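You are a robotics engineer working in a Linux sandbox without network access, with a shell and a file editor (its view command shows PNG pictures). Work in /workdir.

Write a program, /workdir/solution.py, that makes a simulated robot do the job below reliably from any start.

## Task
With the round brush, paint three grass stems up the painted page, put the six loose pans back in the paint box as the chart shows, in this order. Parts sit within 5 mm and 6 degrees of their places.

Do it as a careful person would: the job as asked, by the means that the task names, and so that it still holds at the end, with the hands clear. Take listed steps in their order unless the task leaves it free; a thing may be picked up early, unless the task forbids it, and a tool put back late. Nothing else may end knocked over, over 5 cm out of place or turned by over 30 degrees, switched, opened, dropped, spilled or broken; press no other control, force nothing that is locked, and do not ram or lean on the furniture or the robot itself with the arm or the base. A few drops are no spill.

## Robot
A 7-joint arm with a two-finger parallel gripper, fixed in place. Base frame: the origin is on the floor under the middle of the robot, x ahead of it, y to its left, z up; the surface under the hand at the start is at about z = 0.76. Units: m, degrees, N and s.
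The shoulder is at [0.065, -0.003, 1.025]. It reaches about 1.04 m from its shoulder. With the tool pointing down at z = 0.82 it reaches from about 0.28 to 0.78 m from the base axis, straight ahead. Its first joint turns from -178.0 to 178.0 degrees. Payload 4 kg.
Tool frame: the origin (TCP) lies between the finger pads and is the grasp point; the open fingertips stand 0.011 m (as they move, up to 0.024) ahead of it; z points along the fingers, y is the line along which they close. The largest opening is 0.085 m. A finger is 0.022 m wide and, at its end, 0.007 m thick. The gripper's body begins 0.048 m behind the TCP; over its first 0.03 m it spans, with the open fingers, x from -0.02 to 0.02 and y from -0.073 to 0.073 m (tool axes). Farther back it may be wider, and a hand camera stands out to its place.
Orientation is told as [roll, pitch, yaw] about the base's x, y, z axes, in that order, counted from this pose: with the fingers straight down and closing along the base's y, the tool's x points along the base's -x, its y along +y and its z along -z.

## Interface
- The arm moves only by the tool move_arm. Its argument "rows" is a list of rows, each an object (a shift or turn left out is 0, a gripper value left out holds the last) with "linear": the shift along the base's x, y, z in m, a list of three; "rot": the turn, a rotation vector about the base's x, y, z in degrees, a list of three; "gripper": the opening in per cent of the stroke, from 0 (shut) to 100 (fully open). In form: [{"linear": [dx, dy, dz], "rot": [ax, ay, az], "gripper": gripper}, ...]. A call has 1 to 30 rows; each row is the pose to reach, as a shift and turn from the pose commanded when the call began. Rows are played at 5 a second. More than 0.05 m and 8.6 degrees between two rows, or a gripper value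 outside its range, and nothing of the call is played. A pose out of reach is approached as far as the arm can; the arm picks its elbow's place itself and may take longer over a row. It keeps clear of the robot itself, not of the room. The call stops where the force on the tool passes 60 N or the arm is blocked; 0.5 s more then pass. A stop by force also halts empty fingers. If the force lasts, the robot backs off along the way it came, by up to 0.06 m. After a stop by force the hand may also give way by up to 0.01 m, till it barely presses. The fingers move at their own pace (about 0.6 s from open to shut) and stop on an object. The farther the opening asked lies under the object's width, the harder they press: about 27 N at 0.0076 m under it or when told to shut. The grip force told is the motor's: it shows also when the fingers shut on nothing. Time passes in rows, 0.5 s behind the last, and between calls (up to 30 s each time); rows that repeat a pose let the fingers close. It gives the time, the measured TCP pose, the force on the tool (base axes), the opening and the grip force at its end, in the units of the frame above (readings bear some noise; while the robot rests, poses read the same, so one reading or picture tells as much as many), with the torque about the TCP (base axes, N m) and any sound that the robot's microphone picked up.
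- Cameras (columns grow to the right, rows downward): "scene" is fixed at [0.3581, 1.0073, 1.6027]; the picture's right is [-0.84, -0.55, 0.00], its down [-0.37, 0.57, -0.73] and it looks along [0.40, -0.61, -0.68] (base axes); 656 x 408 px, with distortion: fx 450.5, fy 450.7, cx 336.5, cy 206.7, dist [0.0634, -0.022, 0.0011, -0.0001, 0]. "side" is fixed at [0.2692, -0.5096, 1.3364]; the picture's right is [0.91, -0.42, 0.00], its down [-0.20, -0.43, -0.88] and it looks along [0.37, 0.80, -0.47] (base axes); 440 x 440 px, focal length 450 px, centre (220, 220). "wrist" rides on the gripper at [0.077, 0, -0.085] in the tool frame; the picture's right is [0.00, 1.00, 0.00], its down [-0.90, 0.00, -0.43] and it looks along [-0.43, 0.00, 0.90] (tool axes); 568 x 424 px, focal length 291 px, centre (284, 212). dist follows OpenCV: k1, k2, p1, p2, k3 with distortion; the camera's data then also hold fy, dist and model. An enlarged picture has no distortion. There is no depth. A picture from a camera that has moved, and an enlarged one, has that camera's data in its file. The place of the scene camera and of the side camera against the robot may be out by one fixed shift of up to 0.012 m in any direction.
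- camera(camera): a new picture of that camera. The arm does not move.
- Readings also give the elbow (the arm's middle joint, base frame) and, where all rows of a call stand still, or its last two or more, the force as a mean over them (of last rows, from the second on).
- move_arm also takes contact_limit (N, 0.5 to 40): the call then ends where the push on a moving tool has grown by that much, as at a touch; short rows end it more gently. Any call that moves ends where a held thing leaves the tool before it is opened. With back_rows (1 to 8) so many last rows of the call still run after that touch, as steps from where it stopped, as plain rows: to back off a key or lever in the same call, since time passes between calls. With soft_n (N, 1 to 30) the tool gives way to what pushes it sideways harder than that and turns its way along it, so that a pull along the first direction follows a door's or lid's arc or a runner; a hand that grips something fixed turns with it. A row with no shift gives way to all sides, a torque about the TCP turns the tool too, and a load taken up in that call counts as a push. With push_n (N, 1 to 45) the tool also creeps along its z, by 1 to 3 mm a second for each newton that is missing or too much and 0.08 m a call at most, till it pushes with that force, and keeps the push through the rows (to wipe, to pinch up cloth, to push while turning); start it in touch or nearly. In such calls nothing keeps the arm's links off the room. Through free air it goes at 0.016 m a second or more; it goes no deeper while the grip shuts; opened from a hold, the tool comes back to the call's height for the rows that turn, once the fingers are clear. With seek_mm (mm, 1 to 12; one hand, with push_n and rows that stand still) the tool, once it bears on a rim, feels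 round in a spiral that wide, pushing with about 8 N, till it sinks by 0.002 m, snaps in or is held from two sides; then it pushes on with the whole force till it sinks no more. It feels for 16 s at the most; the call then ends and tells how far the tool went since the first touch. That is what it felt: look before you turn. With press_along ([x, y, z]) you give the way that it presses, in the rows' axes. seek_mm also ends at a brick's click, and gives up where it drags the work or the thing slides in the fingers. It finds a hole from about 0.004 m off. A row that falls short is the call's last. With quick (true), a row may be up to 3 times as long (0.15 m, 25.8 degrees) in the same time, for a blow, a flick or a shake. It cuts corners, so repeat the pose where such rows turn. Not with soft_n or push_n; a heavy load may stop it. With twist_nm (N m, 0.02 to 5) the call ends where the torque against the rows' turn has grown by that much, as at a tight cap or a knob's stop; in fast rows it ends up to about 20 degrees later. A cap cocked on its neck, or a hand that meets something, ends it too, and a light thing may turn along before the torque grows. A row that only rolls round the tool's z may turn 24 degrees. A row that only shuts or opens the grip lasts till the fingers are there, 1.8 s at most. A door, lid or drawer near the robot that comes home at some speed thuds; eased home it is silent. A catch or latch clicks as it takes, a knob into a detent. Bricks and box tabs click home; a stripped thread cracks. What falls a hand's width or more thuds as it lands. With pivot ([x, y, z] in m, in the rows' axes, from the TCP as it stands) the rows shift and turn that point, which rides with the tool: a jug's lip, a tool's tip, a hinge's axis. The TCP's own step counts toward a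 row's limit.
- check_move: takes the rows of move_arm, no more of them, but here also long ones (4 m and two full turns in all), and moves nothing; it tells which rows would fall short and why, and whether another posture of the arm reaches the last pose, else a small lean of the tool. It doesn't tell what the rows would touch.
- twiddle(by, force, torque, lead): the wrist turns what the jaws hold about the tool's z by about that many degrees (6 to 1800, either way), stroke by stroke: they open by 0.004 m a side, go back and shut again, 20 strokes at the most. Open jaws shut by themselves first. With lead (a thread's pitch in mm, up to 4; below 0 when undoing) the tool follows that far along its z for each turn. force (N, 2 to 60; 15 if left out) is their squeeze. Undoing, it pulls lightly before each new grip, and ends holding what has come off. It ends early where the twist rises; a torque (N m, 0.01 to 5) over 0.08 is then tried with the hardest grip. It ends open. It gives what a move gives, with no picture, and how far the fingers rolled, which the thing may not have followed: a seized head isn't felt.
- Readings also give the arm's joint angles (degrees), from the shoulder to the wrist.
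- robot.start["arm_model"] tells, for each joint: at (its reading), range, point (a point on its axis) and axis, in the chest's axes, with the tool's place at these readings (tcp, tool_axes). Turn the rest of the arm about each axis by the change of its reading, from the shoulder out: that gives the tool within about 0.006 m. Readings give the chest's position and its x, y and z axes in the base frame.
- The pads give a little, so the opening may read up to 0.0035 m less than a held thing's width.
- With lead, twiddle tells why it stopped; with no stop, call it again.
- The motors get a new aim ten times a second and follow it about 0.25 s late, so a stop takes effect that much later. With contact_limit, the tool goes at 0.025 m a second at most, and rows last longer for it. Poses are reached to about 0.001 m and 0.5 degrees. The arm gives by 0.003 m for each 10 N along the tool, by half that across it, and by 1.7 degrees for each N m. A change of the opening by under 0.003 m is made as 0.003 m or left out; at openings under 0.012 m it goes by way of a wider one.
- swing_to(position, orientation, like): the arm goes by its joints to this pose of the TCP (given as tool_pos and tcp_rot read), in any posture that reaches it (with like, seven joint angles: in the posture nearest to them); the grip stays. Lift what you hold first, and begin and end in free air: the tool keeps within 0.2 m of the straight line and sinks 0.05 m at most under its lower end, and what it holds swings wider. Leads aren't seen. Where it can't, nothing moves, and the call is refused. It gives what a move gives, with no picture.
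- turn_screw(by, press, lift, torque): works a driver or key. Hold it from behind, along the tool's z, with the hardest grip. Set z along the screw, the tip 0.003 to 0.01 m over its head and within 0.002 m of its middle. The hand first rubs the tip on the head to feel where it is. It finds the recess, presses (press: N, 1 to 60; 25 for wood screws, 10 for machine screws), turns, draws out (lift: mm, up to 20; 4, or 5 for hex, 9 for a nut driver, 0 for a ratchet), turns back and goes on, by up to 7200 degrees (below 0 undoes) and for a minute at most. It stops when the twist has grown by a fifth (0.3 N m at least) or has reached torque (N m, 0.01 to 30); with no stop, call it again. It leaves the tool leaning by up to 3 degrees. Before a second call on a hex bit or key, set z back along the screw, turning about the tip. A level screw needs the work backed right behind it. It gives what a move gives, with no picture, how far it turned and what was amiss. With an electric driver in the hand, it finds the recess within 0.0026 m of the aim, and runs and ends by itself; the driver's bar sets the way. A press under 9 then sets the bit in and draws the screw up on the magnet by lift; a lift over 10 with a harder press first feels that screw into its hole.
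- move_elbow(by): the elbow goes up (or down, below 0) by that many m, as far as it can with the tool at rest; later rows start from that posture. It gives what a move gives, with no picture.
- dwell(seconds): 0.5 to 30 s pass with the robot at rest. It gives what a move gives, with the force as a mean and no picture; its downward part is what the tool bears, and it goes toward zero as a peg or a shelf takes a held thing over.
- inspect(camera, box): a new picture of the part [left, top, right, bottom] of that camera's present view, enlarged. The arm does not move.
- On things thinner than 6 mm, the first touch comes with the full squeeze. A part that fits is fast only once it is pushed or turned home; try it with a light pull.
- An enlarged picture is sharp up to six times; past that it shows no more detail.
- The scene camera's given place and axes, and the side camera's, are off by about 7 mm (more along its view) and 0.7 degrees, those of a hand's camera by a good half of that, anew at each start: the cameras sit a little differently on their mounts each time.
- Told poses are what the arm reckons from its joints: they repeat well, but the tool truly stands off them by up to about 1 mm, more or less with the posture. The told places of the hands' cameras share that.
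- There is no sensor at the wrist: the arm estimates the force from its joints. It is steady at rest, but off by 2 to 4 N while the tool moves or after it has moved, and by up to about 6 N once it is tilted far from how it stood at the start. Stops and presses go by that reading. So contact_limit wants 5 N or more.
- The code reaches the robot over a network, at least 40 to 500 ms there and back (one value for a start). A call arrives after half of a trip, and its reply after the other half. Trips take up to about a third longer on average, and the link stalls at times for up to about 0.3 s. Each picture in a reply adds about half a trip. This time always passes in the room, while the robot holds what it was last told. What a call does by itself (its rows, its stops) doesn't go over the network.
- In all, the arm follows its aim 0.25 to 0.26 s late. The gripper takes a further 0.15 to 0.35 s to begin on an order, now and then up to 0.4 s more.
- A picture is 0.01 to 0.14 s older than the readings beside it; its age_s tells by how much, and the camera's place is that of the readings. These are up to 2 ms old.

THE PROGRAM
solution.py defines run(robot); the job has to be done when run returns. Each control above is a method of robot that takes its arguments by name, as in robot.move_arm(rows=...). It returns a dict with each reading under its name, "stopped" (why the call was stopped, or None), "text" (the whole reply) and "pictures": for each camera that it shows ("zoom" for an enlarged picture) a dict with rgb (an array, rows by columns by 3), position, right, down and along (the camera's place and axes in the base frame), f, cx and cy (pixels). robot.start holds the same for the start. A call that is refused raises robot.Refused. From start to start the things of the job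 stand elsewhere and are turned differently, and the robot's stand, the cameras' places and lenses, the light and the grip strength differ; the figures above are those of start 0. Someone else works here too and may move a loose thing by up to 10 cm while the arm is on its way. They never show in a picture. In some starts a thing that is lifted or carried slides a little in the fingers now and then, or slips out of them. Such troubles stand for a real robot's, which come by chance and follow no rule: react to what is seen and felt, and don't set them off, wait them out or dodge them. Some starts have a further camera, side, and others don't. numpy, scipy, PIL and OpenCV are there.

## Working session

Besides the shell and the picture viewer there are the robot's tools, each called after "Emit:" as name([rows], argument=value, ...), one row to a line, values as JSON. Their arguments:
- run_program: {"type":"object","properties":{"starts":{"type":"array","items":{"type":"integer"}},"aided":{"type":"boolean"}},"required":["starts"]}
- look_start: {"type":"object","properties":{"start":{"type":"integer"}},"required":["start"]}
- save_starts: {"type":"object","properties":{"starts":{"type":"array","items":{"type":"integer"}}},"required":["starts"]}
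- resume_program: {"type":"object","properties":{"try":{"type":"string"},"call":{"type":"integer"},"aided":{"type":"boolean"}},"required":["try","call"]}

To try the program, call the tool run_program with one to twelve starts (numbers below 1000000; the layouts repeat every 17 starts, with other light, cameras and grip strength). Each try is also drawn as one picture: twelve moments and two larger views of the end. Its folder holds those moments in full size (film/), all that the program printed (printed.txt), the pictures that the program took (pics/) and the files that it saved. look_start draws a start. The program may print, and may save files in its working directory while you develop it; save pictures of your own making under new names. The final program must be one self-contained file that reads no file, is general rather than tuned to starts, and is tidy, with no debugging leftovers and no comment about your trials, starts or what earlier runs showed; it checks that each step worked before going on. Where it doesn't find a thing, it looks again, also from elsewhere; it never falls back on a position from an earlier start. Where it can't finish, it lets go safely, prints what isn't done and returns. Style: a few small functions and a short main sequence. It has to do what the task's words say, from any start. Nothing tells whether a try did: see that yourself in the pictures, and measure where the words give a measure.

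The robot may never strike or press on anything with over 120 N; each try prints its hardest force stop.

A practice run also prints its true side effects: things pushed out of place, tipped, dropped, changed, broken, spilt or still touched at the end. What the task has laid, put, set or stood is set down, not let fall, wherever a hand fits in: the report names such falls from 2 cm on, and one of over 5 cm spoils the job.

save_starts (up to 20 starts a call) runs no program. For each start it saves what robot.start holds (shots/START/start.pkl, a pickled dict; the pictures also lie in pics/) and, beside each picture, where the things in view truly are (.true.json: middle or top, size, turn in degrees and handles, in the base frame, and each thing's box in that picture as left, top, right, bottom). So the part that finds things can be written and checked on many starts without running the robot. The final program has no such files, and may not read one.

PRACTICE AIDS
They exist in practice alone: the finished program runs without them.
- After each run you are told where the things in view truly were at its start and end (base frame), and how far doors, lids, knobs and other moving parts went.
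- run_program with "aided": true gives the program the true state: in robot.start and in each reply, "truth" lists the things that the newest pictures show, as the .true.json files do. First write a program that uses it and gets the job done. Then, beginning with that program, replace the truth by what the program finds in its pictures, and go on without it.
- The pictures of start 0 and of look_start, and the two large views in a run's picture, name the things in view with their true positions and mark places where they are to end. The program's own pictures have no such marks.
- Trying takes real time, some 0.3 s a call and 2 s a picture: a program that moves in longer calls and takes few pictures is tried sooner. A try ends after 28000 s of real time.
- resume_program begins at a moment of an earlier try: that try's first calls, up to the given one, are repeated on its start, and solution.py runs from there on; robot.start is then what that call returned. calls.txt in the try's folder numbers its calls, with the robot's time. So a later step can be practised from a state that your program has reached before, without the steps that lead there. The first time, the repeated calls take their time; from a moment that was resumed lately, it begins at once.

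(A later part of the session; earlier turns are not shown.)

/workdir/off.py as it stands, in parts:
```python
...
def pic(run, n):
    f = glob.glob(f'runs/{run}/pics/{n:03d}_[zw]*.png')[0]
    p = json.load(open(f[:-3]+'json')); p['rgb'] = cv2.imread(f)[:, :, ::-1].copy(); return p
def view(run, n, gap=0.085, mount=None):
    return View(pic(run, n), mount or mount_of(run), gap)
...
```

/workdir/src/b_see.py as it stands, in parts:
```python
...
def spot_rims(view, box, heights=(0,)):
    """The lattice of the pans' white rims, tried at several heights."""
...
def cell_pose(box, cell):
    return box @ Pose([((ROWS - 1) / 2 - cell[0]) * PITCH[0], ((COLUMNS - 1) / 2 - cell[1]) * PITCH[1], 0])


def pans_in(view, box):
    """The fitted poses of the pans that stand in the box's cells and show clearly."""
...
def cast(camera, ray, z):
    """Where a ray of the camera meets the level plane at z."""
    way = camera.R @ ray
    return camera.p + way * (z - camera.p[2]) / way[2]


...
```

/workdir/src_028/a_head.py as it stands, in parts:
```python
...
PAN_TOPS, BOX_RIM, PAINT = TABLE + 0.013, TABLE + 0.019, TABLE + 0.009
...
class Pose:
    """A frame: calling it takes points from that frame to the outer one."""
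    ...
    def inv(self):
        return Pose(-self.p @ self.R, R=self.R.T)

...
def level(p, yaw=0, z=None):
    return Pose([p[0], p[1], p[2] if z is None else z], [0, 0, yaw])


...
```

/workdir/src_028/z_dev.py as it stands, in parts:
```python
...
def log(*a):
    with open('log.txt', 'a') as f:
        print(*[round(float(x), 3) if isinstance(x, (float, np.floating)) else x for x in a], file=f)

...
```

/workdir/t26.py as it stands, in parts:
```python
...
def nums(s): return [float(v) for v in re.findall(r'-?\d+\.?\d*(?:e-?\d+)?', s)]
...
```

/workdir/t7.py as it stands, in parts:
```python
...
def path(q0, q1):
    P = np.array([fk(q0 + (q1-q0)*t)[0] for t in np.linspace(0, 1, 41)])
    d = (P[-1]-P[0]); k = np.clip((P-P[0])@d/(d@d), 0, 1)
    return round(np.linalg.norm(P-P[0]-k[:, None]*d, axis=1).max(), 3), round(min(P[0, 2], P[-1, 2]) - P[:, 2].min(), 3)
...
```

View /workdir/m.png

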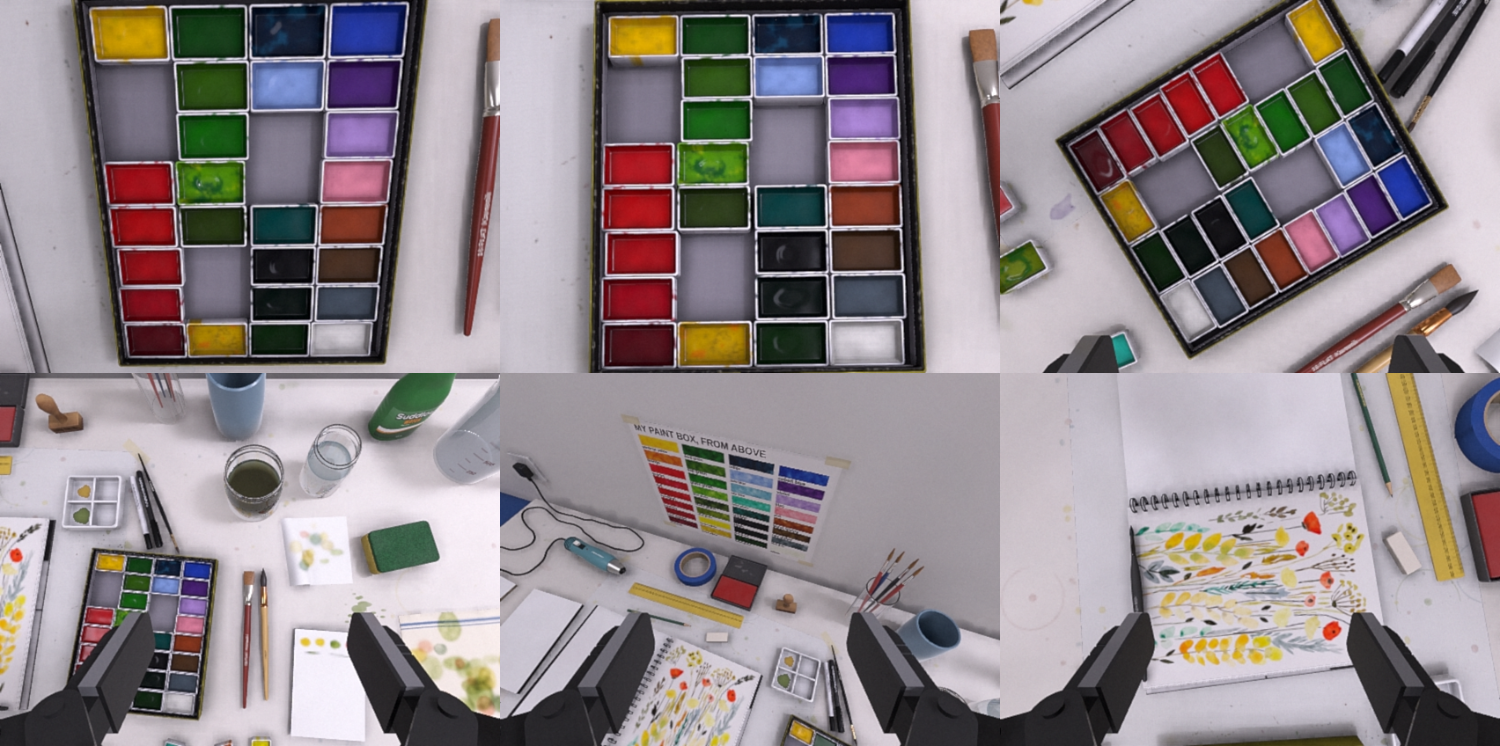

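```bash
cd /workdir && head -22 runs/032_start103/log.txt | cut -c1-170; cat > t35.py <<'E'
from t26 import *
def sights_of(run):
    L=open(f'runs/{run}/log.txt').read().splitlines()
    x=nums([l for l in L if l.startswith('paint box')][0])[1:]; box=level(x[:3],x[3])
    z=sorted(int(os.path.basename(f)[:3]) for f in glob.glob(f'runs/{run}/pics/*_zoom.json'))[:3]
    S=[]
    for k,n in enumerate(z):
        v=view(run,n,mount=Pose())
        rims=spot_rims(v,box,np.arange(-0.015,0.016,0.003))[0]
        S+=[(k,v.camera,v.camera.inv()(p.p),c) for c,p in pans_in(v,rims).items()]
    return box,S,[pic(run,n)['age_s'] for n in z]
def solve(box,S,prior=2,fix=None):
    def poses(x): return Pose(x[:3]/1000,x[3:6]), box@level([x[6]/1000,x[7]/1000,0],x[8])
    def off(x):
        m,g=poses(x); return np.array([cell_pose(g,c).inv()(cast(cam@m,r,PAN_TOPS)) for k,cam,r,c in S])
    b=least_squares(lambda x: np.append(off(x)*[2000,1000,0],prior*x[3:6]),np.zeros(9),loss='soft_l1')
    return b.x,poses(b.x)[1],off(b.x)*1000
if __name__=='__main__':
  for run in sys.argv[1:]:
    box,S,ages=sights_of(run); x,g,off=solve(box,S); print(run,x.round(2),round(g.yaw,2),ages)
    for k in range(3):
        idx=[i for i,s in enumerate(S) if s[0]==k]; P=np.array([cell_pose(Pose(),S[i][3]).p[:2] for i in idx])
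        A=np.c_[np.ones(len(P)),P]
        cx=np.linalg.lstsq(A,off[idx,0],rcond=None)[0]; cy=np.linalg.lstsq(A,off[idx,1],rcond=None)[0]
        print('  view',k,len(idx),'x: mean %.2f scale %.2f%% rot %.2f deg'%(cx[0],cx[1]/10,-cx[2]/1000*57.3),'y: mean %.2f rot %.2f scale %.2f%%'%(cy[0],cy[1]/1000*57.3,cy[2]/10), 'rest',(off[idx,0]-A@cx).std().round(2))
E
python t35.py 032_start103 032_start101 032_start102 032_start104 028_start34
```

```text
  ~ 1.2 [0.2043, 0.3679, 1.0417] [0.0, 0.1, -0.3] F [0.0, 0.0, -0.1] gap 0.085 q [68, 13, -1, 93, 0, 74, 111]   
  ~ 9.9 [0.6601, 0.2199, 1.1398] [0.1, 24.9, 179.9] F [-0.1, 1.7, 1.1] gap 0.085 q [23, 30, -4, 55, 14, 73, -28]   
  ~ look 9.9 [0. 0. 0.]
paint box 0 [0.6925 0.1284 0.773 ] -6.0 0.746
  ~ 12.2 [0.6563, 0.1334, 0.9702] [-0.4, 5.2, 174.1] F [-0.8, 2.2, -0.9] gap 0.085 q [11, 41, -5, 60, 5, 73, -22]   
  ~ look 12.2 [0. 0. 0.]
  ~ 14.3 [0.5762, 0.1394, 0.9361] [0.1, 30.0, 173.9] F [2.1, -0.3, -0.6] gap 0.085 q [28, 22, 7, 110, 29, 24, -52]   
  ~ look 14.3 [0. 0. 0.]
  ~ 17.0 [0.6387, 0.0533, 0.9505] [0.1, 22.5, -125.9] F [0.6, 3.2, -0.7] gap 0.085 q [-35, 45, -57, 82, 25, 54, 35]   
  ~ look 17.0 [0. 0. 0.]
mount [-2.06 -1.16  7.7   0.04 -0.09  1.66 -0.29 -0.73 -1.25] 74 [0.4069 0.8665 0.    ]
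floor [0.05 0.06 0.08 0.08 0.09 0.1  0.32 0.35 0.38] [(3, 2), (2, 2), (2, 0), (5, 1), (6, 1), (1, 0), (7, 3), (2, 3), (6, 3)]
box [0.6921 0.1277 0.773 ] -7.254 green [0.7354 0.1449 0.773 ]
painted page 0 [0.7296 0.4059 0.769 ] -4.0 0.728
water jar 0 [ 0.891 -0.031  0.806] 0.0 0.857
  ~ 28.4 [0.7175, -0.0307, 1.0595] [0.1, 34.3, 179.9] F [-0.7, 0.1, -0.1] gap 0.085 q [-24, 30, -34, 80, 26, 42, -16]   
  ~ look 28.4 [0. 0. 0.]
jar [ 0.903 -0.037  0.806] 0.895
  ~ 31.4 [0.781, 0.2843, 1.2587] [0.2, 60.1, -159.9] F [1.6, 1.2, 0.4] gap 0.085 q [6, 31, -33, 59, 36, 37, -23]   
  ~ look 31.4 [0. 0. 0.]
chart 0.961
  ~ 37.9 [0.7163, 0.3833, 0.9708] [-0.1, 30.1, -98.8] F [0.5, -0.9, 0.1] gap 0.085 q [8, 66, -60, 31, 31, 75, 48]   
032_start103 [-1.47 -1.18  7.75  0.04 -0.11  1.28 -0.26 -0.77 -0.87] -6.87 [0.03, 0.026, 0.022]
  view 0 26 x: mean 0.47 scale 0.04% rot 0.21 deg y: mean 0.26 rot -0.24 scale 0.20% rest 0.1
  view 1 24 x: mean -0.49 scale -0.01% rot 0.09 deg y: mean -0.22 rot -0.36 scale 0.33% rest 0.03
  view 2 25 x: mean -0.03 scale -0.06% rot 0.15 deg y: mean 0.12 rot -0.33 scale 0.19% rest 0.02
032_start101 [ 0.71  4.36  1.67 -0.27 -0.09  0.22 -7.74 -0.74  0.35] -5.65 [0.036, 0.045, 0.05]
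  view 0 26 x: mean 0.25 scale -0.08% rot 0.15 deg y: mean 0.10 rot -0.35 scale 0.11% rest 0.04
  view 1 24 x: mean -0.28 scale -0.10% rot 0.10 deg y: mean -0.01 rot -0.38 scale 0.29% rest 0.03
  view 2 25 x: mean -0.02 scale 0.04% rot 0.13 deg y: mean 0.10 rot -0.34 scale 0.24% rest 0.04
032_start102 [ 0.6   5.1  17.46 -0.04  0.1   0.25 -8.65 -1.78  0.99] -5.01 [0.033, 0.032, 0.03]
  view 0 21 x: mean -0.01 scale -0.06% rot 0.11 deg y: mean 0.09 rot -0.54 scale 0.36% rest 0.03
  view 1 22 x: mean -0.02 scale -0.09% rot 0.10 deg y: mean -0.17 rot -0.51 scale 0.35% rest 0.03
  view 2 25 x: mean -0.02 scale -0.03% rot 0.11 deg y: mean 0.06 rot -0.36 scale 0.24% rest 0.04
032_start104 [ 0.31  0.51  2.02  0.09  0.1   0.08 -1.37 -1.36  0.46] -5.54 [0.03, 0.025, 0.026]
  view 0 26 x: mean 0.12 scale -0.04% rot 0.13 deg y: mean 0.17 rot -0.38 scale 0.13% rest 0.05
  view 1 24 x: mean -0.14 scale 0.00% rot 0.10 deg y: mean -0.04 rot -0.37 scale 0.40% rest 0.04
  view 2 24 x: mean -0.02 scale -0.11% rot 0.11 deg y: mean 0.06 rot -0.28 scale 0.27% rest 0.03
028_start34 [ 0.53  4.51 -1.92  0.08  0.56 -0.33 -4.88 -5.92  0.93] -5.07 [0.117, 0.093, 0.102]
  view 0 26 x: mean 0.41 scale 0.06% rot 0.18 deg y: mean 0.46 rot -0.36 scale 0.24% rest 0.04
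  view 1 24 x: mean -0.47 scale -0.10% rot 0.15 deg y: mean -0.48 rot -0.39 scale 0.29% rest 0.05
  view 2 25 x: mean -0.04 scale -0.10% rot 0.16 deg y: mean 0.12 rot -0.33 scale 0.14% rest 0.02
```

```bash
cd /workdir; ls; cat build.sh final.sh brief.sh; wc -l src/*
```

```text
brief.sh
build.sh
cand_028.py
cand_032.py
chk.py
dev_brush.py
dev_crowd.py
dev_data.py
dev_deep.py
dev_drop.py
dev_inner.py
dev_pans.py
ex1.py
ex10.py
ex11.py
ex12.py
ex2.py
ex3.py
ex4.py
ex5.py
ex6.py
ex7.py
ex8.py
ex9.py
final.sh
kin.py
lib.py
m.png
mont.py
off.py
old_sol.py
ortho.py
pics
runs
shots
solution.py
src
src_016
src_022
src_028
start0
t1.py
t10.py
t11.py
t12.py
t13.py
t14.py
t15.py
t16.py
t17.py
t18.py
t2.py
t23.py
t24.py
t25.py
t26.py
t27.py
t28.py
t29.py
t3.py
t30.py
t31.py
t32.py
t33.py
t34.py
t35.py
t4.py
t5.py
t6.py
t7.py
t8.py
t9.py
v
#!/bin/bash
cd /workdir
cat src/a_head.py src/b_see.py src/c_hand.py src/d_job.py src/z_dev.py "$@" > solution.py
python -c "import solution"
#!/bin/bash
cd /workdir
cat src/a_head.py src/b_see.py src/c_hand.py src/d_job.py | grep -v '^ *log(' > solution.py
python -c "import solution"; python -m pyflakes solution.py 2>/dev/null; awk 'length>120{print FILENAME": "FNR": "length}' solution.py; wc -l solution.py
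#!/bin/bash
# compact view of the pan phase
for d in "$@"; do echo == $d; python - $d <<'P'
import sys,re
L=[l.rstrip() for l in open(sys.argv[1]+'/log.txt') if '~' not in l[:4]]
def nums(s): return [float(v) for v in re.findall(r'-?\d+\.?\d*(?:e-?\d+)?', s)]
out=''; prev=''
for l in L:
    x=nums(l)
    if l.startswith('box ['): out+=l[:40]
    elif l.startswith('stem'): out+=f' stem{x[0]}'
    elif l.startswith('cell'): out+='\n'+l[5:]+':'
    elif l.startswith('off') and l!=prev: out+=f' ({x[0]},{x[1]},{x[2]} y{x[3]:.0f} t{x[4]:.0f})' if abs(x[0])<30 else ' T'
    elif re.match(r' +(far|near|left|right)',l): w=l.split()[0]; out+=f' {w[0]}{x[0] if w in("far","near") else x[1]}'+('?' if x[3]<=.5 else '')
    elif l.startswith('dip'): out+=' d'+(f'!{x[2]:.1f}' if x[2]>2.3 else '')
    elif l.startswith('in '): out+=f'[{x[5]:.1f}/{x[6]:.0f}]'
    elif l.startswith('TROUBLE'): out+=' TROUBLE:'+l[8:48]
    elif l.startswith('check box'): out+=f' box({x[0]:.0f},{x[1]:.0f})'
    elif re.match('nudge|make|unwind|DROP',l): out+=' '+l.split()[0].upper()
    prev=l
print(out)
P
done
   90 src/a_head.py
  321 src/b_see.py
   97 src/c_hand.py
  538 src/d_job.py
   22 src/z_dev.py
 1068 total
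```

```bash
cd /workdir; cat src/a_head.py src/b_see.py
```

```text
"""Paint three grass stems up the painted page, then put the loose pans back as the chart shows."""
from contextlib import suppress
from copy import deepcopy

import cv2
import numpy as np
from scipy.ndimage import gaussian_filter1d
from scipy.optimize import least_squares, linear_sum_assignment
from scipy.spatial.transform import Rotation

# Heights and sizes of the things, in m.
TABLE, SHOULDER, REACH = 0.76, np.array([0.065, 0, 1.025]), 0.838
PAN = np.array([0.0266, 0.0439, 0.010])
HOLLOW = np.array([0.02442, 0.04105])
BOX = np.array([0.235, 0.197])
ROWS, COLUMNS, LOOSE, PITCH = 8, 4, 6, np.array([0.0272, 0.045])
PAN_TOPS, BOX_RIM, PAINT = TABLE + 0.013, TABLE + 0.019, TABLE + 0.009
PAGE, PAPER = np.array([0.29, 0.21]), TABLE + 0.009
SPIRAL, LOOP_PITCH = np.array([0.279, 0.02]), 0.0127
JAR_RADIUS, WATER, OVER_JARS = 0.039, TABLE + 0.046, TABLE + 0.135
BRUSH_LENGTH, BRUSH_RADIUS = 0.182, 0.006
BRUSH_SHAPE = ([0, 0.008, 0.015, 0.041, 0.055, 0.072, 0.090, 0.135, 0.182],  # way from the tip
               [0, 0.005, 0.0035, 0.005, 0.010, 0.012, 0.012, 0.010, 0.005])  # thickness there

# How unlike itself a paint may look from another side, see colour_gap.
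SAME_COLOUR = 22

# The stems: how long, how far from the page's lower edge, and where across the page.
STEM, STEM_FOOT, LANES = 0.14, 0.028, (-0.06, -0.02, 0.02)

# What a fit of a pan may change: 0-2 its place, 3-5 its turn, 6 the seeming width of its rim.
LEVEL, HELD, LYING = [0, 1, 5, 6], [0, 1, 2, 4, 5], [0, 1, 2, 3, 4, 5]


class Trouble(Exception):
    """A step did not work."""


class Pose:
    """A frame: calling it takes points from that frame to the outer one."""

    def __init__(self, p=(0, 0, 0), rpy=(0, 0, 0), R=None):
        self.p = np.array(p, float)
        self.R = Rotation.from_euler('xyz', rpy, degrees=True).as_matrix() if R is None else R

    def __call__(self, points):
        return np.asarray(points) @ self.R.T + self.p

    def __matmul__(self, other):
        return Pose(self(other.p), R=self.R @ other.R)

    def inv(self):
        return Pose(-self.p @ self.R, R=self.R.T)

    def up(self, dz):
        return Pose(self.p + [0, 0, dz], R=self.R)

    @property
    def yaw(self):
        return np.degrees(np.arctan2(self.R[1, 0], self.R[0, 0]))

    @property
    def tilt(self):
        return np.degrees(np.arccos(min(1, self.R[2, 2])))


def level(p, yaw=0, z=None):
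    return Pose([p[0], p[1], p[2] if z is None else z], [0, 0, yaw])


def tool_pose(p, rpy):
    """A pose of the tool, with the angles counted as the robot tells them."""
    return Pose(p, rpy) @ Pose(rpy=(0, 180, 0))


# Places on the hand, and how it holds things (the tool's pose in the thing's frame).
CAMERA = np.array([0.077, 0, -0.085])
FINGER_CORNER = np.array([-0.011, 0, 0.0218])  # with the fingers as wide apart as a pan is long
NARROW_CORNER = np.array([-0.011, 0, 0.0232])  # with the fingers inside its hollow
PAN_GRIP = tool_pose([-0.003, 0, -0.004], (0, 22, 180)) @ Pose(-FINGER_CORNER)
BRUSH_GRIP = tool_pose([0.0087, 0, 0.0208], (0, -20, 0))
BRUSH_PINCH = 0.016


def held_tip(swivel):
    """The held brush's tip in the tool's frame, x along the brush."""
    pinch = BRUSH_GRIP.inv() @ Pose([BRUSH_PINCH, 0, 0], (0, -swivel, 0))
    return pinch @ Pose([BRUSH_LENGTH / 2 - BRUSH_PINCH, 0, 0])


# ---------------------------------------------------------------- seeing

class View:
    """A white-balanced picture of the wrist camera, with the camera's pose."""

    def __init__(self, picture, mount, gap):
        axes = np.array([picture['right'], picture['down'], picture['along']])
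        self.camera = Pose(picture['position'], R=axes.T) @ mount
        self.f, self.centre, self.gap = picture['f'], np.array([picture['cx'], picture['cy']]), gap
        rgb = picture['rgb'].astype(np.float32)
        pale = rgb.min(2)
        self.rgb = rgb / np.maximum(rgb[pale >= np.percentile(pale, 92)].mean(0), 1)
        self.frame = np.array(rgb.shape[1::-1])

    def rays(self, points):
        q = self.camera.inv()(points)
        return q[..., :2] / np.maximum(q[..., 2:], 1e-3)

    def pixels(self, points):
        return self.centre + self.f * self.rays(points)

    def sees(self, points):
        """Which points are in the picture and not behind the fingers."""
        ray, pixel = self.rays(points), self.pixels(points)
        inside = ((pixel > 1) & (pixel < self.frame - 1)).all(-1)
        between = (abs(ray[..., 0]) < 3.7 * self.gap - 0.04) & (ray[..., 1] < 0.6)
        return inside & ((ray[..., 1] < 0.12) | between)

    def colours(self, points, grain=0):
        """The colours at a two-dimensional array of points, evened out over `grain` metres."""
        pixel = (self.pixels(points) - 0.5).astype(np.float32)
        sigma = 0.4 * grain * self.f / np.linalg.norm(points.mean((0, 1)) - self.camera.p)
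        rgb = cv2.GaussianBlur(self.rgb, (0, 0), sigma) if sigma > 0.4 else self.rgb
        return cv2.remap(rgb, pixel, None, cv2.INTER_LINEAR, borderMode=cv2.BORDER_REPLICATE)


def lattice(size, step):
    """Points that cover a rectangle round the origin."""
    counts = np.round(np.broadcast_to(size, 2) / step / 2).astype(int)
    x, y = np.meshgrid(*[np.arange(-n, n + 1) for n in counts], indexing='ij')
    return np.dstack([x, y, 0 * x]) * np.append(np.broadcast_to(step, 2), 0)


def within(points, size):
    return (abs(points[..., :2]) < np.asarray(size) / 2).all(-1)


def ramp(values, low, high):
    return np.clip((values - low) / (high - low), 0, 1)


def paleness(rgb):
    return rgb.min(-1)


def ink(rgb):
    return ramp(rgb.min(-1), 0.7, 0.4)


def darkness(rgb):
    return ramp(rgb.max(-1), 0.65, 0.35)


def colourfulness(rgb):
    return ramp(np.ptp(rgb, axis=-1), 0.08, 0.25)


def match(view, feature, template, step, around, span, yaws):
    """Slide and turn a template over the plane of `around`; gives its best pose and score."""
    template = template.astype(np.float32)
    grid = lattice((np.array(template.shape) - 1) * step + 2 * np.asarray(span), step)
    best = (around, 0)
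    for yaw in yaws:
        frame = around @ level((0, 0, 0), yaw)
        points = frame(grid)
        seen = np.where(view.sees(points), feature(view.colours(points, step)), template.mean() / 2).astype(np.float32)
        contrast = cv2.matchTemplate(seen, template, cv2.TM_CCOEFF) / (template.var() * template.size)
        score = np.minimum(cv2.matchTemplate(seen, template, cv2.TM_CCOEFF_NORMED), 4 * contrast)
        i, j = np.unravel_index(score.argmax(), score.shape)
        if score[i, j] > best[1]:
            best = frame @ Pose(grid[i + len(template) // 2, j + template.shape[1] // 2]), score[i, j]
    return best


def footprint(pose, size):
    return lambda points: within(pose.inv()(points), size)


def spot_box(view, around):
    grid = lattice(BOX + 0.04, 0.004)
    return match(view, ink, within(grid, BOX), 0.004, level(around, z=PAN_TOPS), 0.4, range(-30, 31, 3))


def spot_rims(view, box, heights=(0,)):
    """The lattice of the pans' white rims, tried at several heights."""
    grid = lattice(PITCH * [ROWS, COLUMNS] + 0.008, 0.001)
    off = abs((grid[..., :2] / PITCH + 0.5) % 1 - 0.5) * PITCH
    rims = np.exp(-(off.min(-1) / 0.0014) ** 2) * within(grid, PITCH * [ROWS, COLUMNS] + 0.001)
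    return max((match(view, paleness, rims, 0.001, box.up(dz), 0.02, np.arange(-4, 4.1, 1)) for dz in heights),
               key=lambda found: found[1])


def spot_page(view, around, span, yaws, step):
    """The page to the right of a spiral binding, found by the spiral's even row of loops."""
    def loops(rgb):
        one_pitch = np.ones((int(LOOP_PITCH / step) + 1, 1))
        return ramp(cv2.morphologyEx(rgb.max(-1), cv2.MORPH_BLACKHAT, one_pitch), 0.02, 0.2)

    grid = lattice([PAGE[0] + 0.03, 0.04], step)
    spiral = within(grid, SPIRAL) * (1 - np.cos(2 * np.pi * grid[..., 0] / LOOP_PITCH)) / 2
    beside = Pose([0, (PAGE[1] + SPIRAL[1]) / 2 - 0.003, 0])
    pose, score = match(view, loops, spiral, step, around @ beside, span, yaws)
    return pose @ beside.inv(), score


def spot_jar(view, around, span):
    """The murky, brownish disc of the water."""
    def murk(rgb):
        return darkness(rgb) * ramp(np.ptp(rgb, axis=-1), 0.14, 0.09) * ramp(rgb[..., 1] - rgb[..., 2], -0.02, 0.01)

    disc = np.linalg.norm(lattice(3 * JAR_RADIUS, 0.003), axis=-1) < JAR_RADIUS
    return match(view, murk, disc, 0.003, level(around, z=WATER), span, [0])


def spot_brush(view, around, span, yaws, step):
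    """The brush's middle, with x towards its tip."""
    grid = lattice([BRUSH_LENGTH + 0.02, 0.026], step)
    thickness = np.interp(BRUSH_LENGTH / 2 - grid[..., 0], *BRUSH_SHAPE, left=-1, right=-1)
    template = ramp(thickness / 2 - abs(grid[..., 1]), -step / 2, step / 2)
    return match(view, darkness, template, step, around, span, yaws)


def fit_pan(view, pose, free=LEVEL):
    """Fit the inner edge of a pan's white rim. Gives the pose of its top and the share of edge that fits."""
    normals = np.repeat([[1, 0, 0], [-1, 0, 0], [0, 1, 0], [0, -1, 0]], 14, axis=0)
    along = np.tile(np.linspace(-0.8, 0.8, 14), 4)[:, None] * abs(normals[:, [1, 0, 2]])
    outline = (normals + along) * np.append(HOLLOW / 2, 0)
    free = np.eye(7)[free]

    def misses(x):
        """How far the edge points lie off the outline, in mm, with x = shift, turn and the rim's blur."""
        inward = (pose @ Pose(x[:3] / 1000, x[3:6])).inv()
        eye, hits = inward(view.camera.p), inward(edge)
        hits = eye + (hits - eye) * (eye[2] / (eye[2] - hits[:, 2:]))
        return 1000 * ((hits - outline) * normals).sum(1) + x[6]

    for width in 0.004, 0.002, 0.001:
        scans = pose(outline[:, None] + normals[:, None] * np.arange(-width, width, 0.00005)[:, None])
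        palest = np.maximum.accumulate(paleness(view.colours(scans)), axis=1)
        slope = gaussian_filter1d(palest, 4, axis=1, order=1, mode='nearest')
        edge = scans[np.arange(len(scans)), slope.argmax(1)]
        weight = ramp(slope.max(1), 0.001, 0.005)
        x = least_squares(lambda x: np.append(weight * misses(x @ free), 0.02 * x), np.zeros(len(free)),
                          loss='cauchy', f_scale=width * 150).x @ free
        fits = weight * (abs(misses(x)) < 0.2 + 400 * np.linalg.norm(pose.p - view.camera.p) / view.f)
        pose = pose @ Pose(x[:3] / 1000, x[3:6])
    return pose, np.sort(fits.reshape(4, -1).mean(1))[:2].mean()


def best_fit(view, starts, free):
    """Fit a pan from several starting poses, and once more from the best result."""
    best = max((fit_pan(view, start, free) for start in starts), key=lambda found: found[1])
    return max(best, fit_pan(view, best[0], free), key=lambda found: found[1])


def fit_lying(view, guess):
    """Fit a pan that may lie higher or lower than guessed, or aslant."""
    ray = view.camera.inv()(guess.p)
    starts = [Pose(cast(view.camera, ray, guess.p[2] + dz), R=guess.R) @ Pose(rpy=(0, pitch, 0))
              for dz, pitch in ((0, 0), (0.007, 0), (-0.007, 0), (0, 22), (0, -22))]
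    return best_fit(view, starts, LYING)


def paint_colour(view, pose):
    """The colour in a pan's hollow, leaving out what glares."""
    rgb = view.colours(pose(lattice(HOLLOW - 0.003, 0.001))).reshape(-1, 3)
    return np.median(rgb[paleness(rgb) <= np.percentile(paleness(rgb), 40)], axis=0)


def cell_pose(box, cell):
    return box @ Pose([((ROWS - 1) / 2 - cell[0]) * PITCH[0], ((COLUMNS - 1) / 2 - cell[1]) * PITCH[1], 0])


def pans_in(view, box):
    """The fitted poses of the pans that stand in the box's cells and show clearly."""
    pans = {}
    for cell in np.ndindex(ROWS, COLUMNS):
        place = cell_pose(box, cell)
        if view.sees(place(lattice(PAN[:2], PAN[:2] / 2))).all():
            pan, share = fit_pan(view, place)
            if share > 0.6:
                pans[cell] = pan
    return pans


def calibrate(views, box):
    """The camera's offset from its told place, and the box's pose: every view has to show the pans on one grid."""
    sights = []
    for view in views:
        rims = spot_rims(view, box, np.arange(-0.015, 0.016, 0.003))[0]
        sights += [(view.camera, view.camera.inv()(pan.p), cell) for cell, pan in pans_in(view, rims).items()]
    if len(sights) < 20:
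        raise Trouble('the pans in the box do not show clearly')

    def poses(x):
        return Pose(x[:3] / 1000, x[3:6]), box @ level([x[6] / 1000, x[7] / 1000, 0], x[8])

    def errors(x):
        mount, grid = poses(x)
        off = [cell_pose(grid, cell).inv()(cast(camera @ mount, ray, PAN_TOPS)) for camera, ray, cell in sights]
        return np.append(np.array(off) * [2000, 1000, 0], 2 * x[3:6])

    best = least_squares(errors, np.zeros(9), loss='soft_l1')
    log('mount', best.x.round(2), len(sights), best.fun[:-3].reshape(-1, 3).std(0) / [2, 1, 1])
    return poses(best.x)


def cast(camera, ray, z):
    """Where a ray of the camera meets the level plane at z."""
    way = camera.R @ ray
    return camera.p + way * (z - camera.p[2]) / way[2]


def loose_pans(view, plane, span, region):
    """The pans whose tops lie in a region of a plane, as (pose, colour)."""
    points = plane(lattice(2 * np.asarray(span), 0.001))
    blobs = (colourfulness(view.colours(points)) > 0.35) & view.sees(points) & region(points)
    blobs = cv2.morphologyEx(blobs.astype(np.uint8), cv2.MORPH_OPEN, np.ones((3, 3)))
    pans = []
    for contour in cv2.findContours(blobs, cv2.RETR_EXTERNAL, cv2.CHAIN_APPROX_NONE)[0]:
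        (j, i), size, angle = cv2.minAreaRect(contour)
        if np.allclose(sorted(size), HOLLOW * 1000, atol=7):
            yaw = (-angle if size[0] > size[1] else 90 - angle)
            pan, share = fit_pan(view, level(points[round(i), round(j)], (yaw + 40) % 180 - 40))
            if share > 0.5:
                pans.append((pan, paint_colour(view, pan)))
    return pans


def pans_like(view, near, span, colour):
    """The pans of about one colour round a place, however they lie, as (pose, colour)."""
    tint = (colour - colour.mean()) / np.linalg.norm(colour - colour.mean())

    def likeness(rgb):
        return ramp(rgb @ tint / (np.sqrt(3) * rgb.std(-1) + 0.03), 0.5, 0.9) * ramp(paleness(rgb), 0.75, 0.55)

    hollow, rest = within(lattice(PAN[:2] + 0.002, 0.001), HOLLOW), deepcopy(view)
    for _ in range(10):
        guess, score = match(rest, likeness, hollow, 0.001, level(near, z=BOX_RIM), span, range(-42, 138, 6))
        if score < 0.45:
            return
        pan, share = fit_lying(view, guess)
        if share > 0.6:
            yield pan, paint_colour(view, pan)
        pixels = view.pixels(guess(lattice(HOLLOW - 0.004, HOLLOW / 2 - 0.002)))
        cv2.fillConvexPoly(rest.rgb, cv2.convexHull(pixels.reshape(-1, 2).astype(np.int32)), 0)


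def read_chart(view, colours, filled):
    """Find the grid on the wall that repeats the colours of the filled cells; gives all its colours and a score."""
    wall = Pose([1.15, view.camera.p[1] + 0.2, 0.95], [0, -90, 0])
    known = colours[filled] - colours[filled].mean(0)
    best = (None, 0)
    for width in np.geomspace(0.055, 0.115, 25):
        for height in width / np.geomspace(2.2, 2.9, 10):
            points = wall(lattice([0.7, 1.4], np.array([height, width]) / 6))[::-1, ::-1]
            rgb = view.colours(points, height / 4)
            grids = np.lib.stride_tricks.sliding_window_view(rgb, (6 * ROWS - 5, 6 * COLUMNS - 5), (0, 1))
            grids = np.moveaxis(grids[..., ::6, ::6], 2, -1)
            seen = grids[:, :, filled] - grids[:, :, filled].mean(2, keepdims=True)
            spread = np.sqrt(((seen ** 2).sum((2, 3)) + 0.01) * (known ** 2).sum())
            score = np.einsum('ijkl,kl->ij', seen, known) / spread
            at = np.unravel_index(score.argmax(), score.shape)
            if score[at] > best[1]:
                best = grids[at], score[at]
    return best


def colour_gap(a, b):
    """How unlike two colours are, mostly by hue."""
    a, b = [cv2.cvtColor(np.clip(np.float32([[c]]), 0, 1), cv2.COLOR_RGB2Lab)[0, 0] for c in (a, b)]
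    hue = np.angle(complex(*a[1:]) / complex(*b[1:]), deg=True) if b[1:].any() else 180
    return np.linalg.norm([hue, 0.5 * (a[0] - b[0]), 0.3 * (np.hypot(*a[1:]) - np.hypot(*b[1:]))])


def read_cells(views, box):
    """The colour in each cell of the box, and which cells are filled: the others show the plain grey floor."""
    colours, unlike_floor = np.zeros((ROWS, COLUMNS, 3)), np.zeros((ROWS, COLUMNS))
    for cell in np.ndindex(ROWS, COLUMNS):
        place = cell_pose(box, cell)
        clear = [view for view in views if view.sees(place(lattice(HOLLOW, HOLLOW / 2))).all()]
        if not clear:
            raise Trouble('a part of the box is out of sight')
        colours[cell] = min((paint_colour(view, place) for view in clear), key=min)
        middle = min(np.median(view.colours(place(lattice(HOLLOW / 2, 0.001)))) for view in clear)
        unlike_floor[cell] = np.ptp(colours[cell]) + abs(middle - 0.57) + max(0, 0.3 - colours[cell].mean())
    log('floor', np.sort(unlike_floor, axis=None)[:9].round(2), [divmod(int(k), 4) for k in np.argsort(unlike_floor, axis=None)[:9]])
    return colours, unlike_floor > np.sort(unlike_floor, axis=None)[LOOSE - 1]


def brush_swivel(view, tool):
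    """How far the held brush has turned between the fingers, from where its tip shows against a blank ground."""
    angles = np.arange(-25, 25.1, 0.25)
    tips = np.array([(tool @ held_tip(angle)).p for angle in angles])
    across = np.arange(-0.002, 0.0021, 0.0005)[:, None] * tool.R[:, 1]
    blank = ramp(paleness(view.colours(tips[:, None] + across)).min(1), 0.45, 0.65)
    end = np.cumsum(blank - 0.5).argmin()
    log('swivel', angles[end], blank[max(0, end - 24):end].mean(), blank[end:end + 24].mean())
    if not 24 < end < len(angles) - 24 or blank[end:end + 24].mean() - blank[end - 24:end].mean() < 0.6:
        raise Trouble('the tip of the brush is not where it should be')
    return angles[end]


def painted_share(before, after, line):
    """The share of a stem's length along which the page has changed."""
    points = line(lattice([STEM - 0.01, 0.03], 0.001))
    old, new = (view.colours(points, 0.002)[..., 0] for view in (before, after))
    change = abs(new / np.median(new / old) - old)
    return (cv2.dilate(change, np.ones((3, 7))) > 0.06).mean(0).max()
```

```bash
cd /workdir; cat src/c_hand.py src/z_dev.py; cat t35.py
```

```text
# ---------------------------------------------------------------- moving

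class Hand:
    """The robot's tool, moved in straight lines from its measured pose."""

    def __init__(self, robot):
        self.robot, self.state, self.mount = robot, robot.start, Pose()

    @property
    def pose(self):
        return tool_pose(self.state['tool_pos'], self.state['tcp_rot'])

    @property
    def gap(self):
        return self.state['finger_gap']

    def call(self, control, **arguments):
        try:
            self.state = {**self.state, **control(**arguments)}
        except self.robot.Refused as refusal:
            raise Trouble(refusal) from None

    def play(self, rows, **options):
        self.call(self.robot.move_arm, rows=rows, **options)
        return self.state['stopped']

    def move(self, goal, step=0.04, **options):
        """Go to the goal with `step` metres a row. Gives the reason if the move was stopped."""
        while True:
            shift = goal.p - self.pose.p
            turn = Rotation.from_matrix(goal.R @ self.pose.R.T).as_rotvec(degrees=True)
            count = int(max(np.linalg.norm(shift) / step, np.linalg.norm(turn) / 8)) + 1
            parts = np.arange(1, min(count, 30) + 1) / count
            stopped = self.play([{'linear': list(k * shift), 'rot': list(k * turn)} for k in parts], **options)
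            stuck = np.linalg.norm(goal.p - self.pose.p) > np.linalg.norm(shift) * (1 - parts[-1] / 2) + 0.01
            if stopped or stuck or count <= 30:
                return stopped

    def go(self, goal, step=0.04, enough=0.005):
        stopped = self.move(goal, step)
        if stopped or np.linalg.norm(goal.p - self.pose.p) > enough:
            raise Trouble(stopped or 'a place is out of reach')

    def settle(self, goal):
        """Go to the goal and take out what is left of the error."""
        self.go(goal, 0.015)
        for _ in range(4):
            if np.linalg.norm((goal.p - self.pose.p)[:2]) > 0.0004:
                self.go(goal)

    def feel_down(self, z, step=0.0005):
        """Sink gently to the height z. Tells whether the tool touched something on the way."""
        return bool(self.move(self.pose.up(z - self.pose.p[2]), step, contact_limit=5))

    def rise(self, z):
        if self.pose.p[2] < z - 0.002:
            self.move(self.pose.up(z - self.pose.p[2]), 0.02)

    def swing(self, goal, wrist):
        """Go by the joints, to the elbow-up posture whose last three joints are nearest to `wrist`."""
        rpy = Rotation.from_matrix((goal @ Pose(rpy=(0, 180, 0))).R).as_euler('xyz', degrees=True)
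        bearing = np.degrees(np.arctan2(goal.p[1], goal.p[0]))
        with suppress(Trouble):
            self.call(self.robot.swing_to, position=list(goal.p), orientation=list(rpy),
                      like=[bearing, 45, 0, 70, *wrist])
        self.go(goal, enough=0.05)

    def grip(self, gap):
        self.play([{'gripper': min(100, gap / 0.00085)}] * 3)

    def leave(self):
        """Set down whatever is still held, and lift the hand clear."""
        if 0.005 < self.gap < 0.05 and self.state['grip_force'] > 5:
            self.feel_down(TABLE + 0.02, 0.002)
            self.grip(self.gap + 0.015)
        self.rise(0.95)

    def look(self, around=None, size=0):
        """A picture of the wrist camera; with a pose and a size, enlarged on that rectangle."""
        if around is None:
            self.call(self.robot.camera, camera='wrist')
            return View(self.state['pictures']['wrist'], self.mount, self.gap)
        start = self.robot.start
        whole = View(start['pictures']['wrist'], self.mount, 0)
        whole.camera = self.pose @ tool_pose(start['tool_pos'], start['tcp_rot']).inv() @ whole.camera
        pixels = whole.pixels(around(lattice(size, np.asarray(size) / 2))).reshape(-1, 2)
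        extent = whole.frame * np.clip((np.ptp(pixels, axis=0) / whole.frame).max(), 1 / 6, 1)
        corner = np.clip((pixels.min(0) + pixels.max(0) - extent) / 2, 0, whole.frame - extent)
        self.call(self.robot.inspect, camera='wrist', box=[int(x) for x in (*corner, *(corner + extent))])
        return View(self.state['pictures']['zoom'], self.mount, self.gap)

    def view_from(self, target, distance, tilt=20, yaw=180):
        """Move so that the target lies in the middle of what the fingers leave free of the picture."""
        turned = tool_pose(target, (0, tilt, yaw))
        self.go(turned @ Pose(-CAMERA - distance * np.array([-0.2, 0, 0.98])), enough=np.inf)




np.set_printoptions(precision=4, suppress=True, linewidth=200)
def log(*a):
    with open('log.txt', 'a') as f:
        print(*[round(float(x), 3) if isinstance(x, (float, np.floating)) else x for x in a], file=f)

_play = Hand.play
def play(self, rows, **o):
    r = _play(self, rows, **o)
    L = self.state
    log('  ~', L['t'], L['tool_pos'], L['tcp_rot'], 'F', L['force'], 'gap', L['finger_gap'], 'q', [round(q) for q in L['joint angles']], (r or '')[:60].replace('the force on the tool changed', 'TOUCH'), 'SHORT' if 'reach' in L['text'] else '', L.get('sound') or '')
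    return r
Hand.play = play

_look = Hand.look
def look(self, *a, **k):
    p = self.pose.p
    v = _look(self, *a, **k)
    log('  ~ look', self.state['t'], ((self.pose.p - p) * 1000).round(1))
    return v
Hand.look = look
from t26 import *
def sights_of(run):
    L=open(f'runs/{run}/log.txt').read().splitlines()
    x=nums([l for l in L if l.startswith('paint box')][0])[1:]; box=level(x[:3],x[3])
    z=sorted(int(os.path.basename(f)[:3]) for f in glob.glob(f'runs/{run}/pics/*_zoom.json'))[:3]
    S=[]
    for k,n in enumerate(z):
        v=view(run,n,mount=Pose())
        rims=spot_rims(v,box,np.arange(-0.015,0.016,0.003))[0]
        S+=[(k,v.camera,v.camera.inv()(p.p),c) for c,p in pans_in(v,rims).items()]
    return box,S,[pic(run,n)['age_s'] for n in z]
def solve(box,S,prior=2,fix=None):
    def poses(x): return Pose(x[:3]/1000,x[3:6]), box@level([x[6]/1000,x[7]/1000,0],x[8])
    def off(x):
        m,g=poses(x); return np.array([cell_pose(g,c).inv()(cast(cam@m,r,PAN_TOPS)) for k,cam,r,c in S])
    b=least_squares(lambda x: np.append(off(x)*[2000,1000,0],prior*x[3:6]),np.zeros(9),loss='soft_l1')
    return b.x,poses(b.x)[1],off(b.x)*1000
if __name__=='__main__':
  for run in sys.argv[1:]:
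    box,S,ages=sights_of(run); x,g,off=solve(box,S); print(run,x.round(2),round(g.yaw,2),ages)
    for k in range(3):
        idx=[i for i,s in enumerate(S) if s[0]==k]; P=np.array([cell_pose(Pose(),S[i][3]).p[:2] for i in idx])
        A=np.c_[np.ones(len(P)),P]
        cx=np.linalg.lstsq(A,off[idx,0],rcond=None)[0]; cy=np.linalg.lstsq(A,off[idx,1],rcond=None)[0]
        print('  view',k,len(idx),'x: mean %.2f scale %.2f%% rot %.2f deg'%(cx[0],cx[1]/10,-cx[2]/1000*57.3),'y: mean %.2f rot %.2f scale %.2f%%'%(cy[0],cy[1]/1000*57.3,cy[2]/10), 'rest',(off[idx,0]-A@cx).std().round(2))
```

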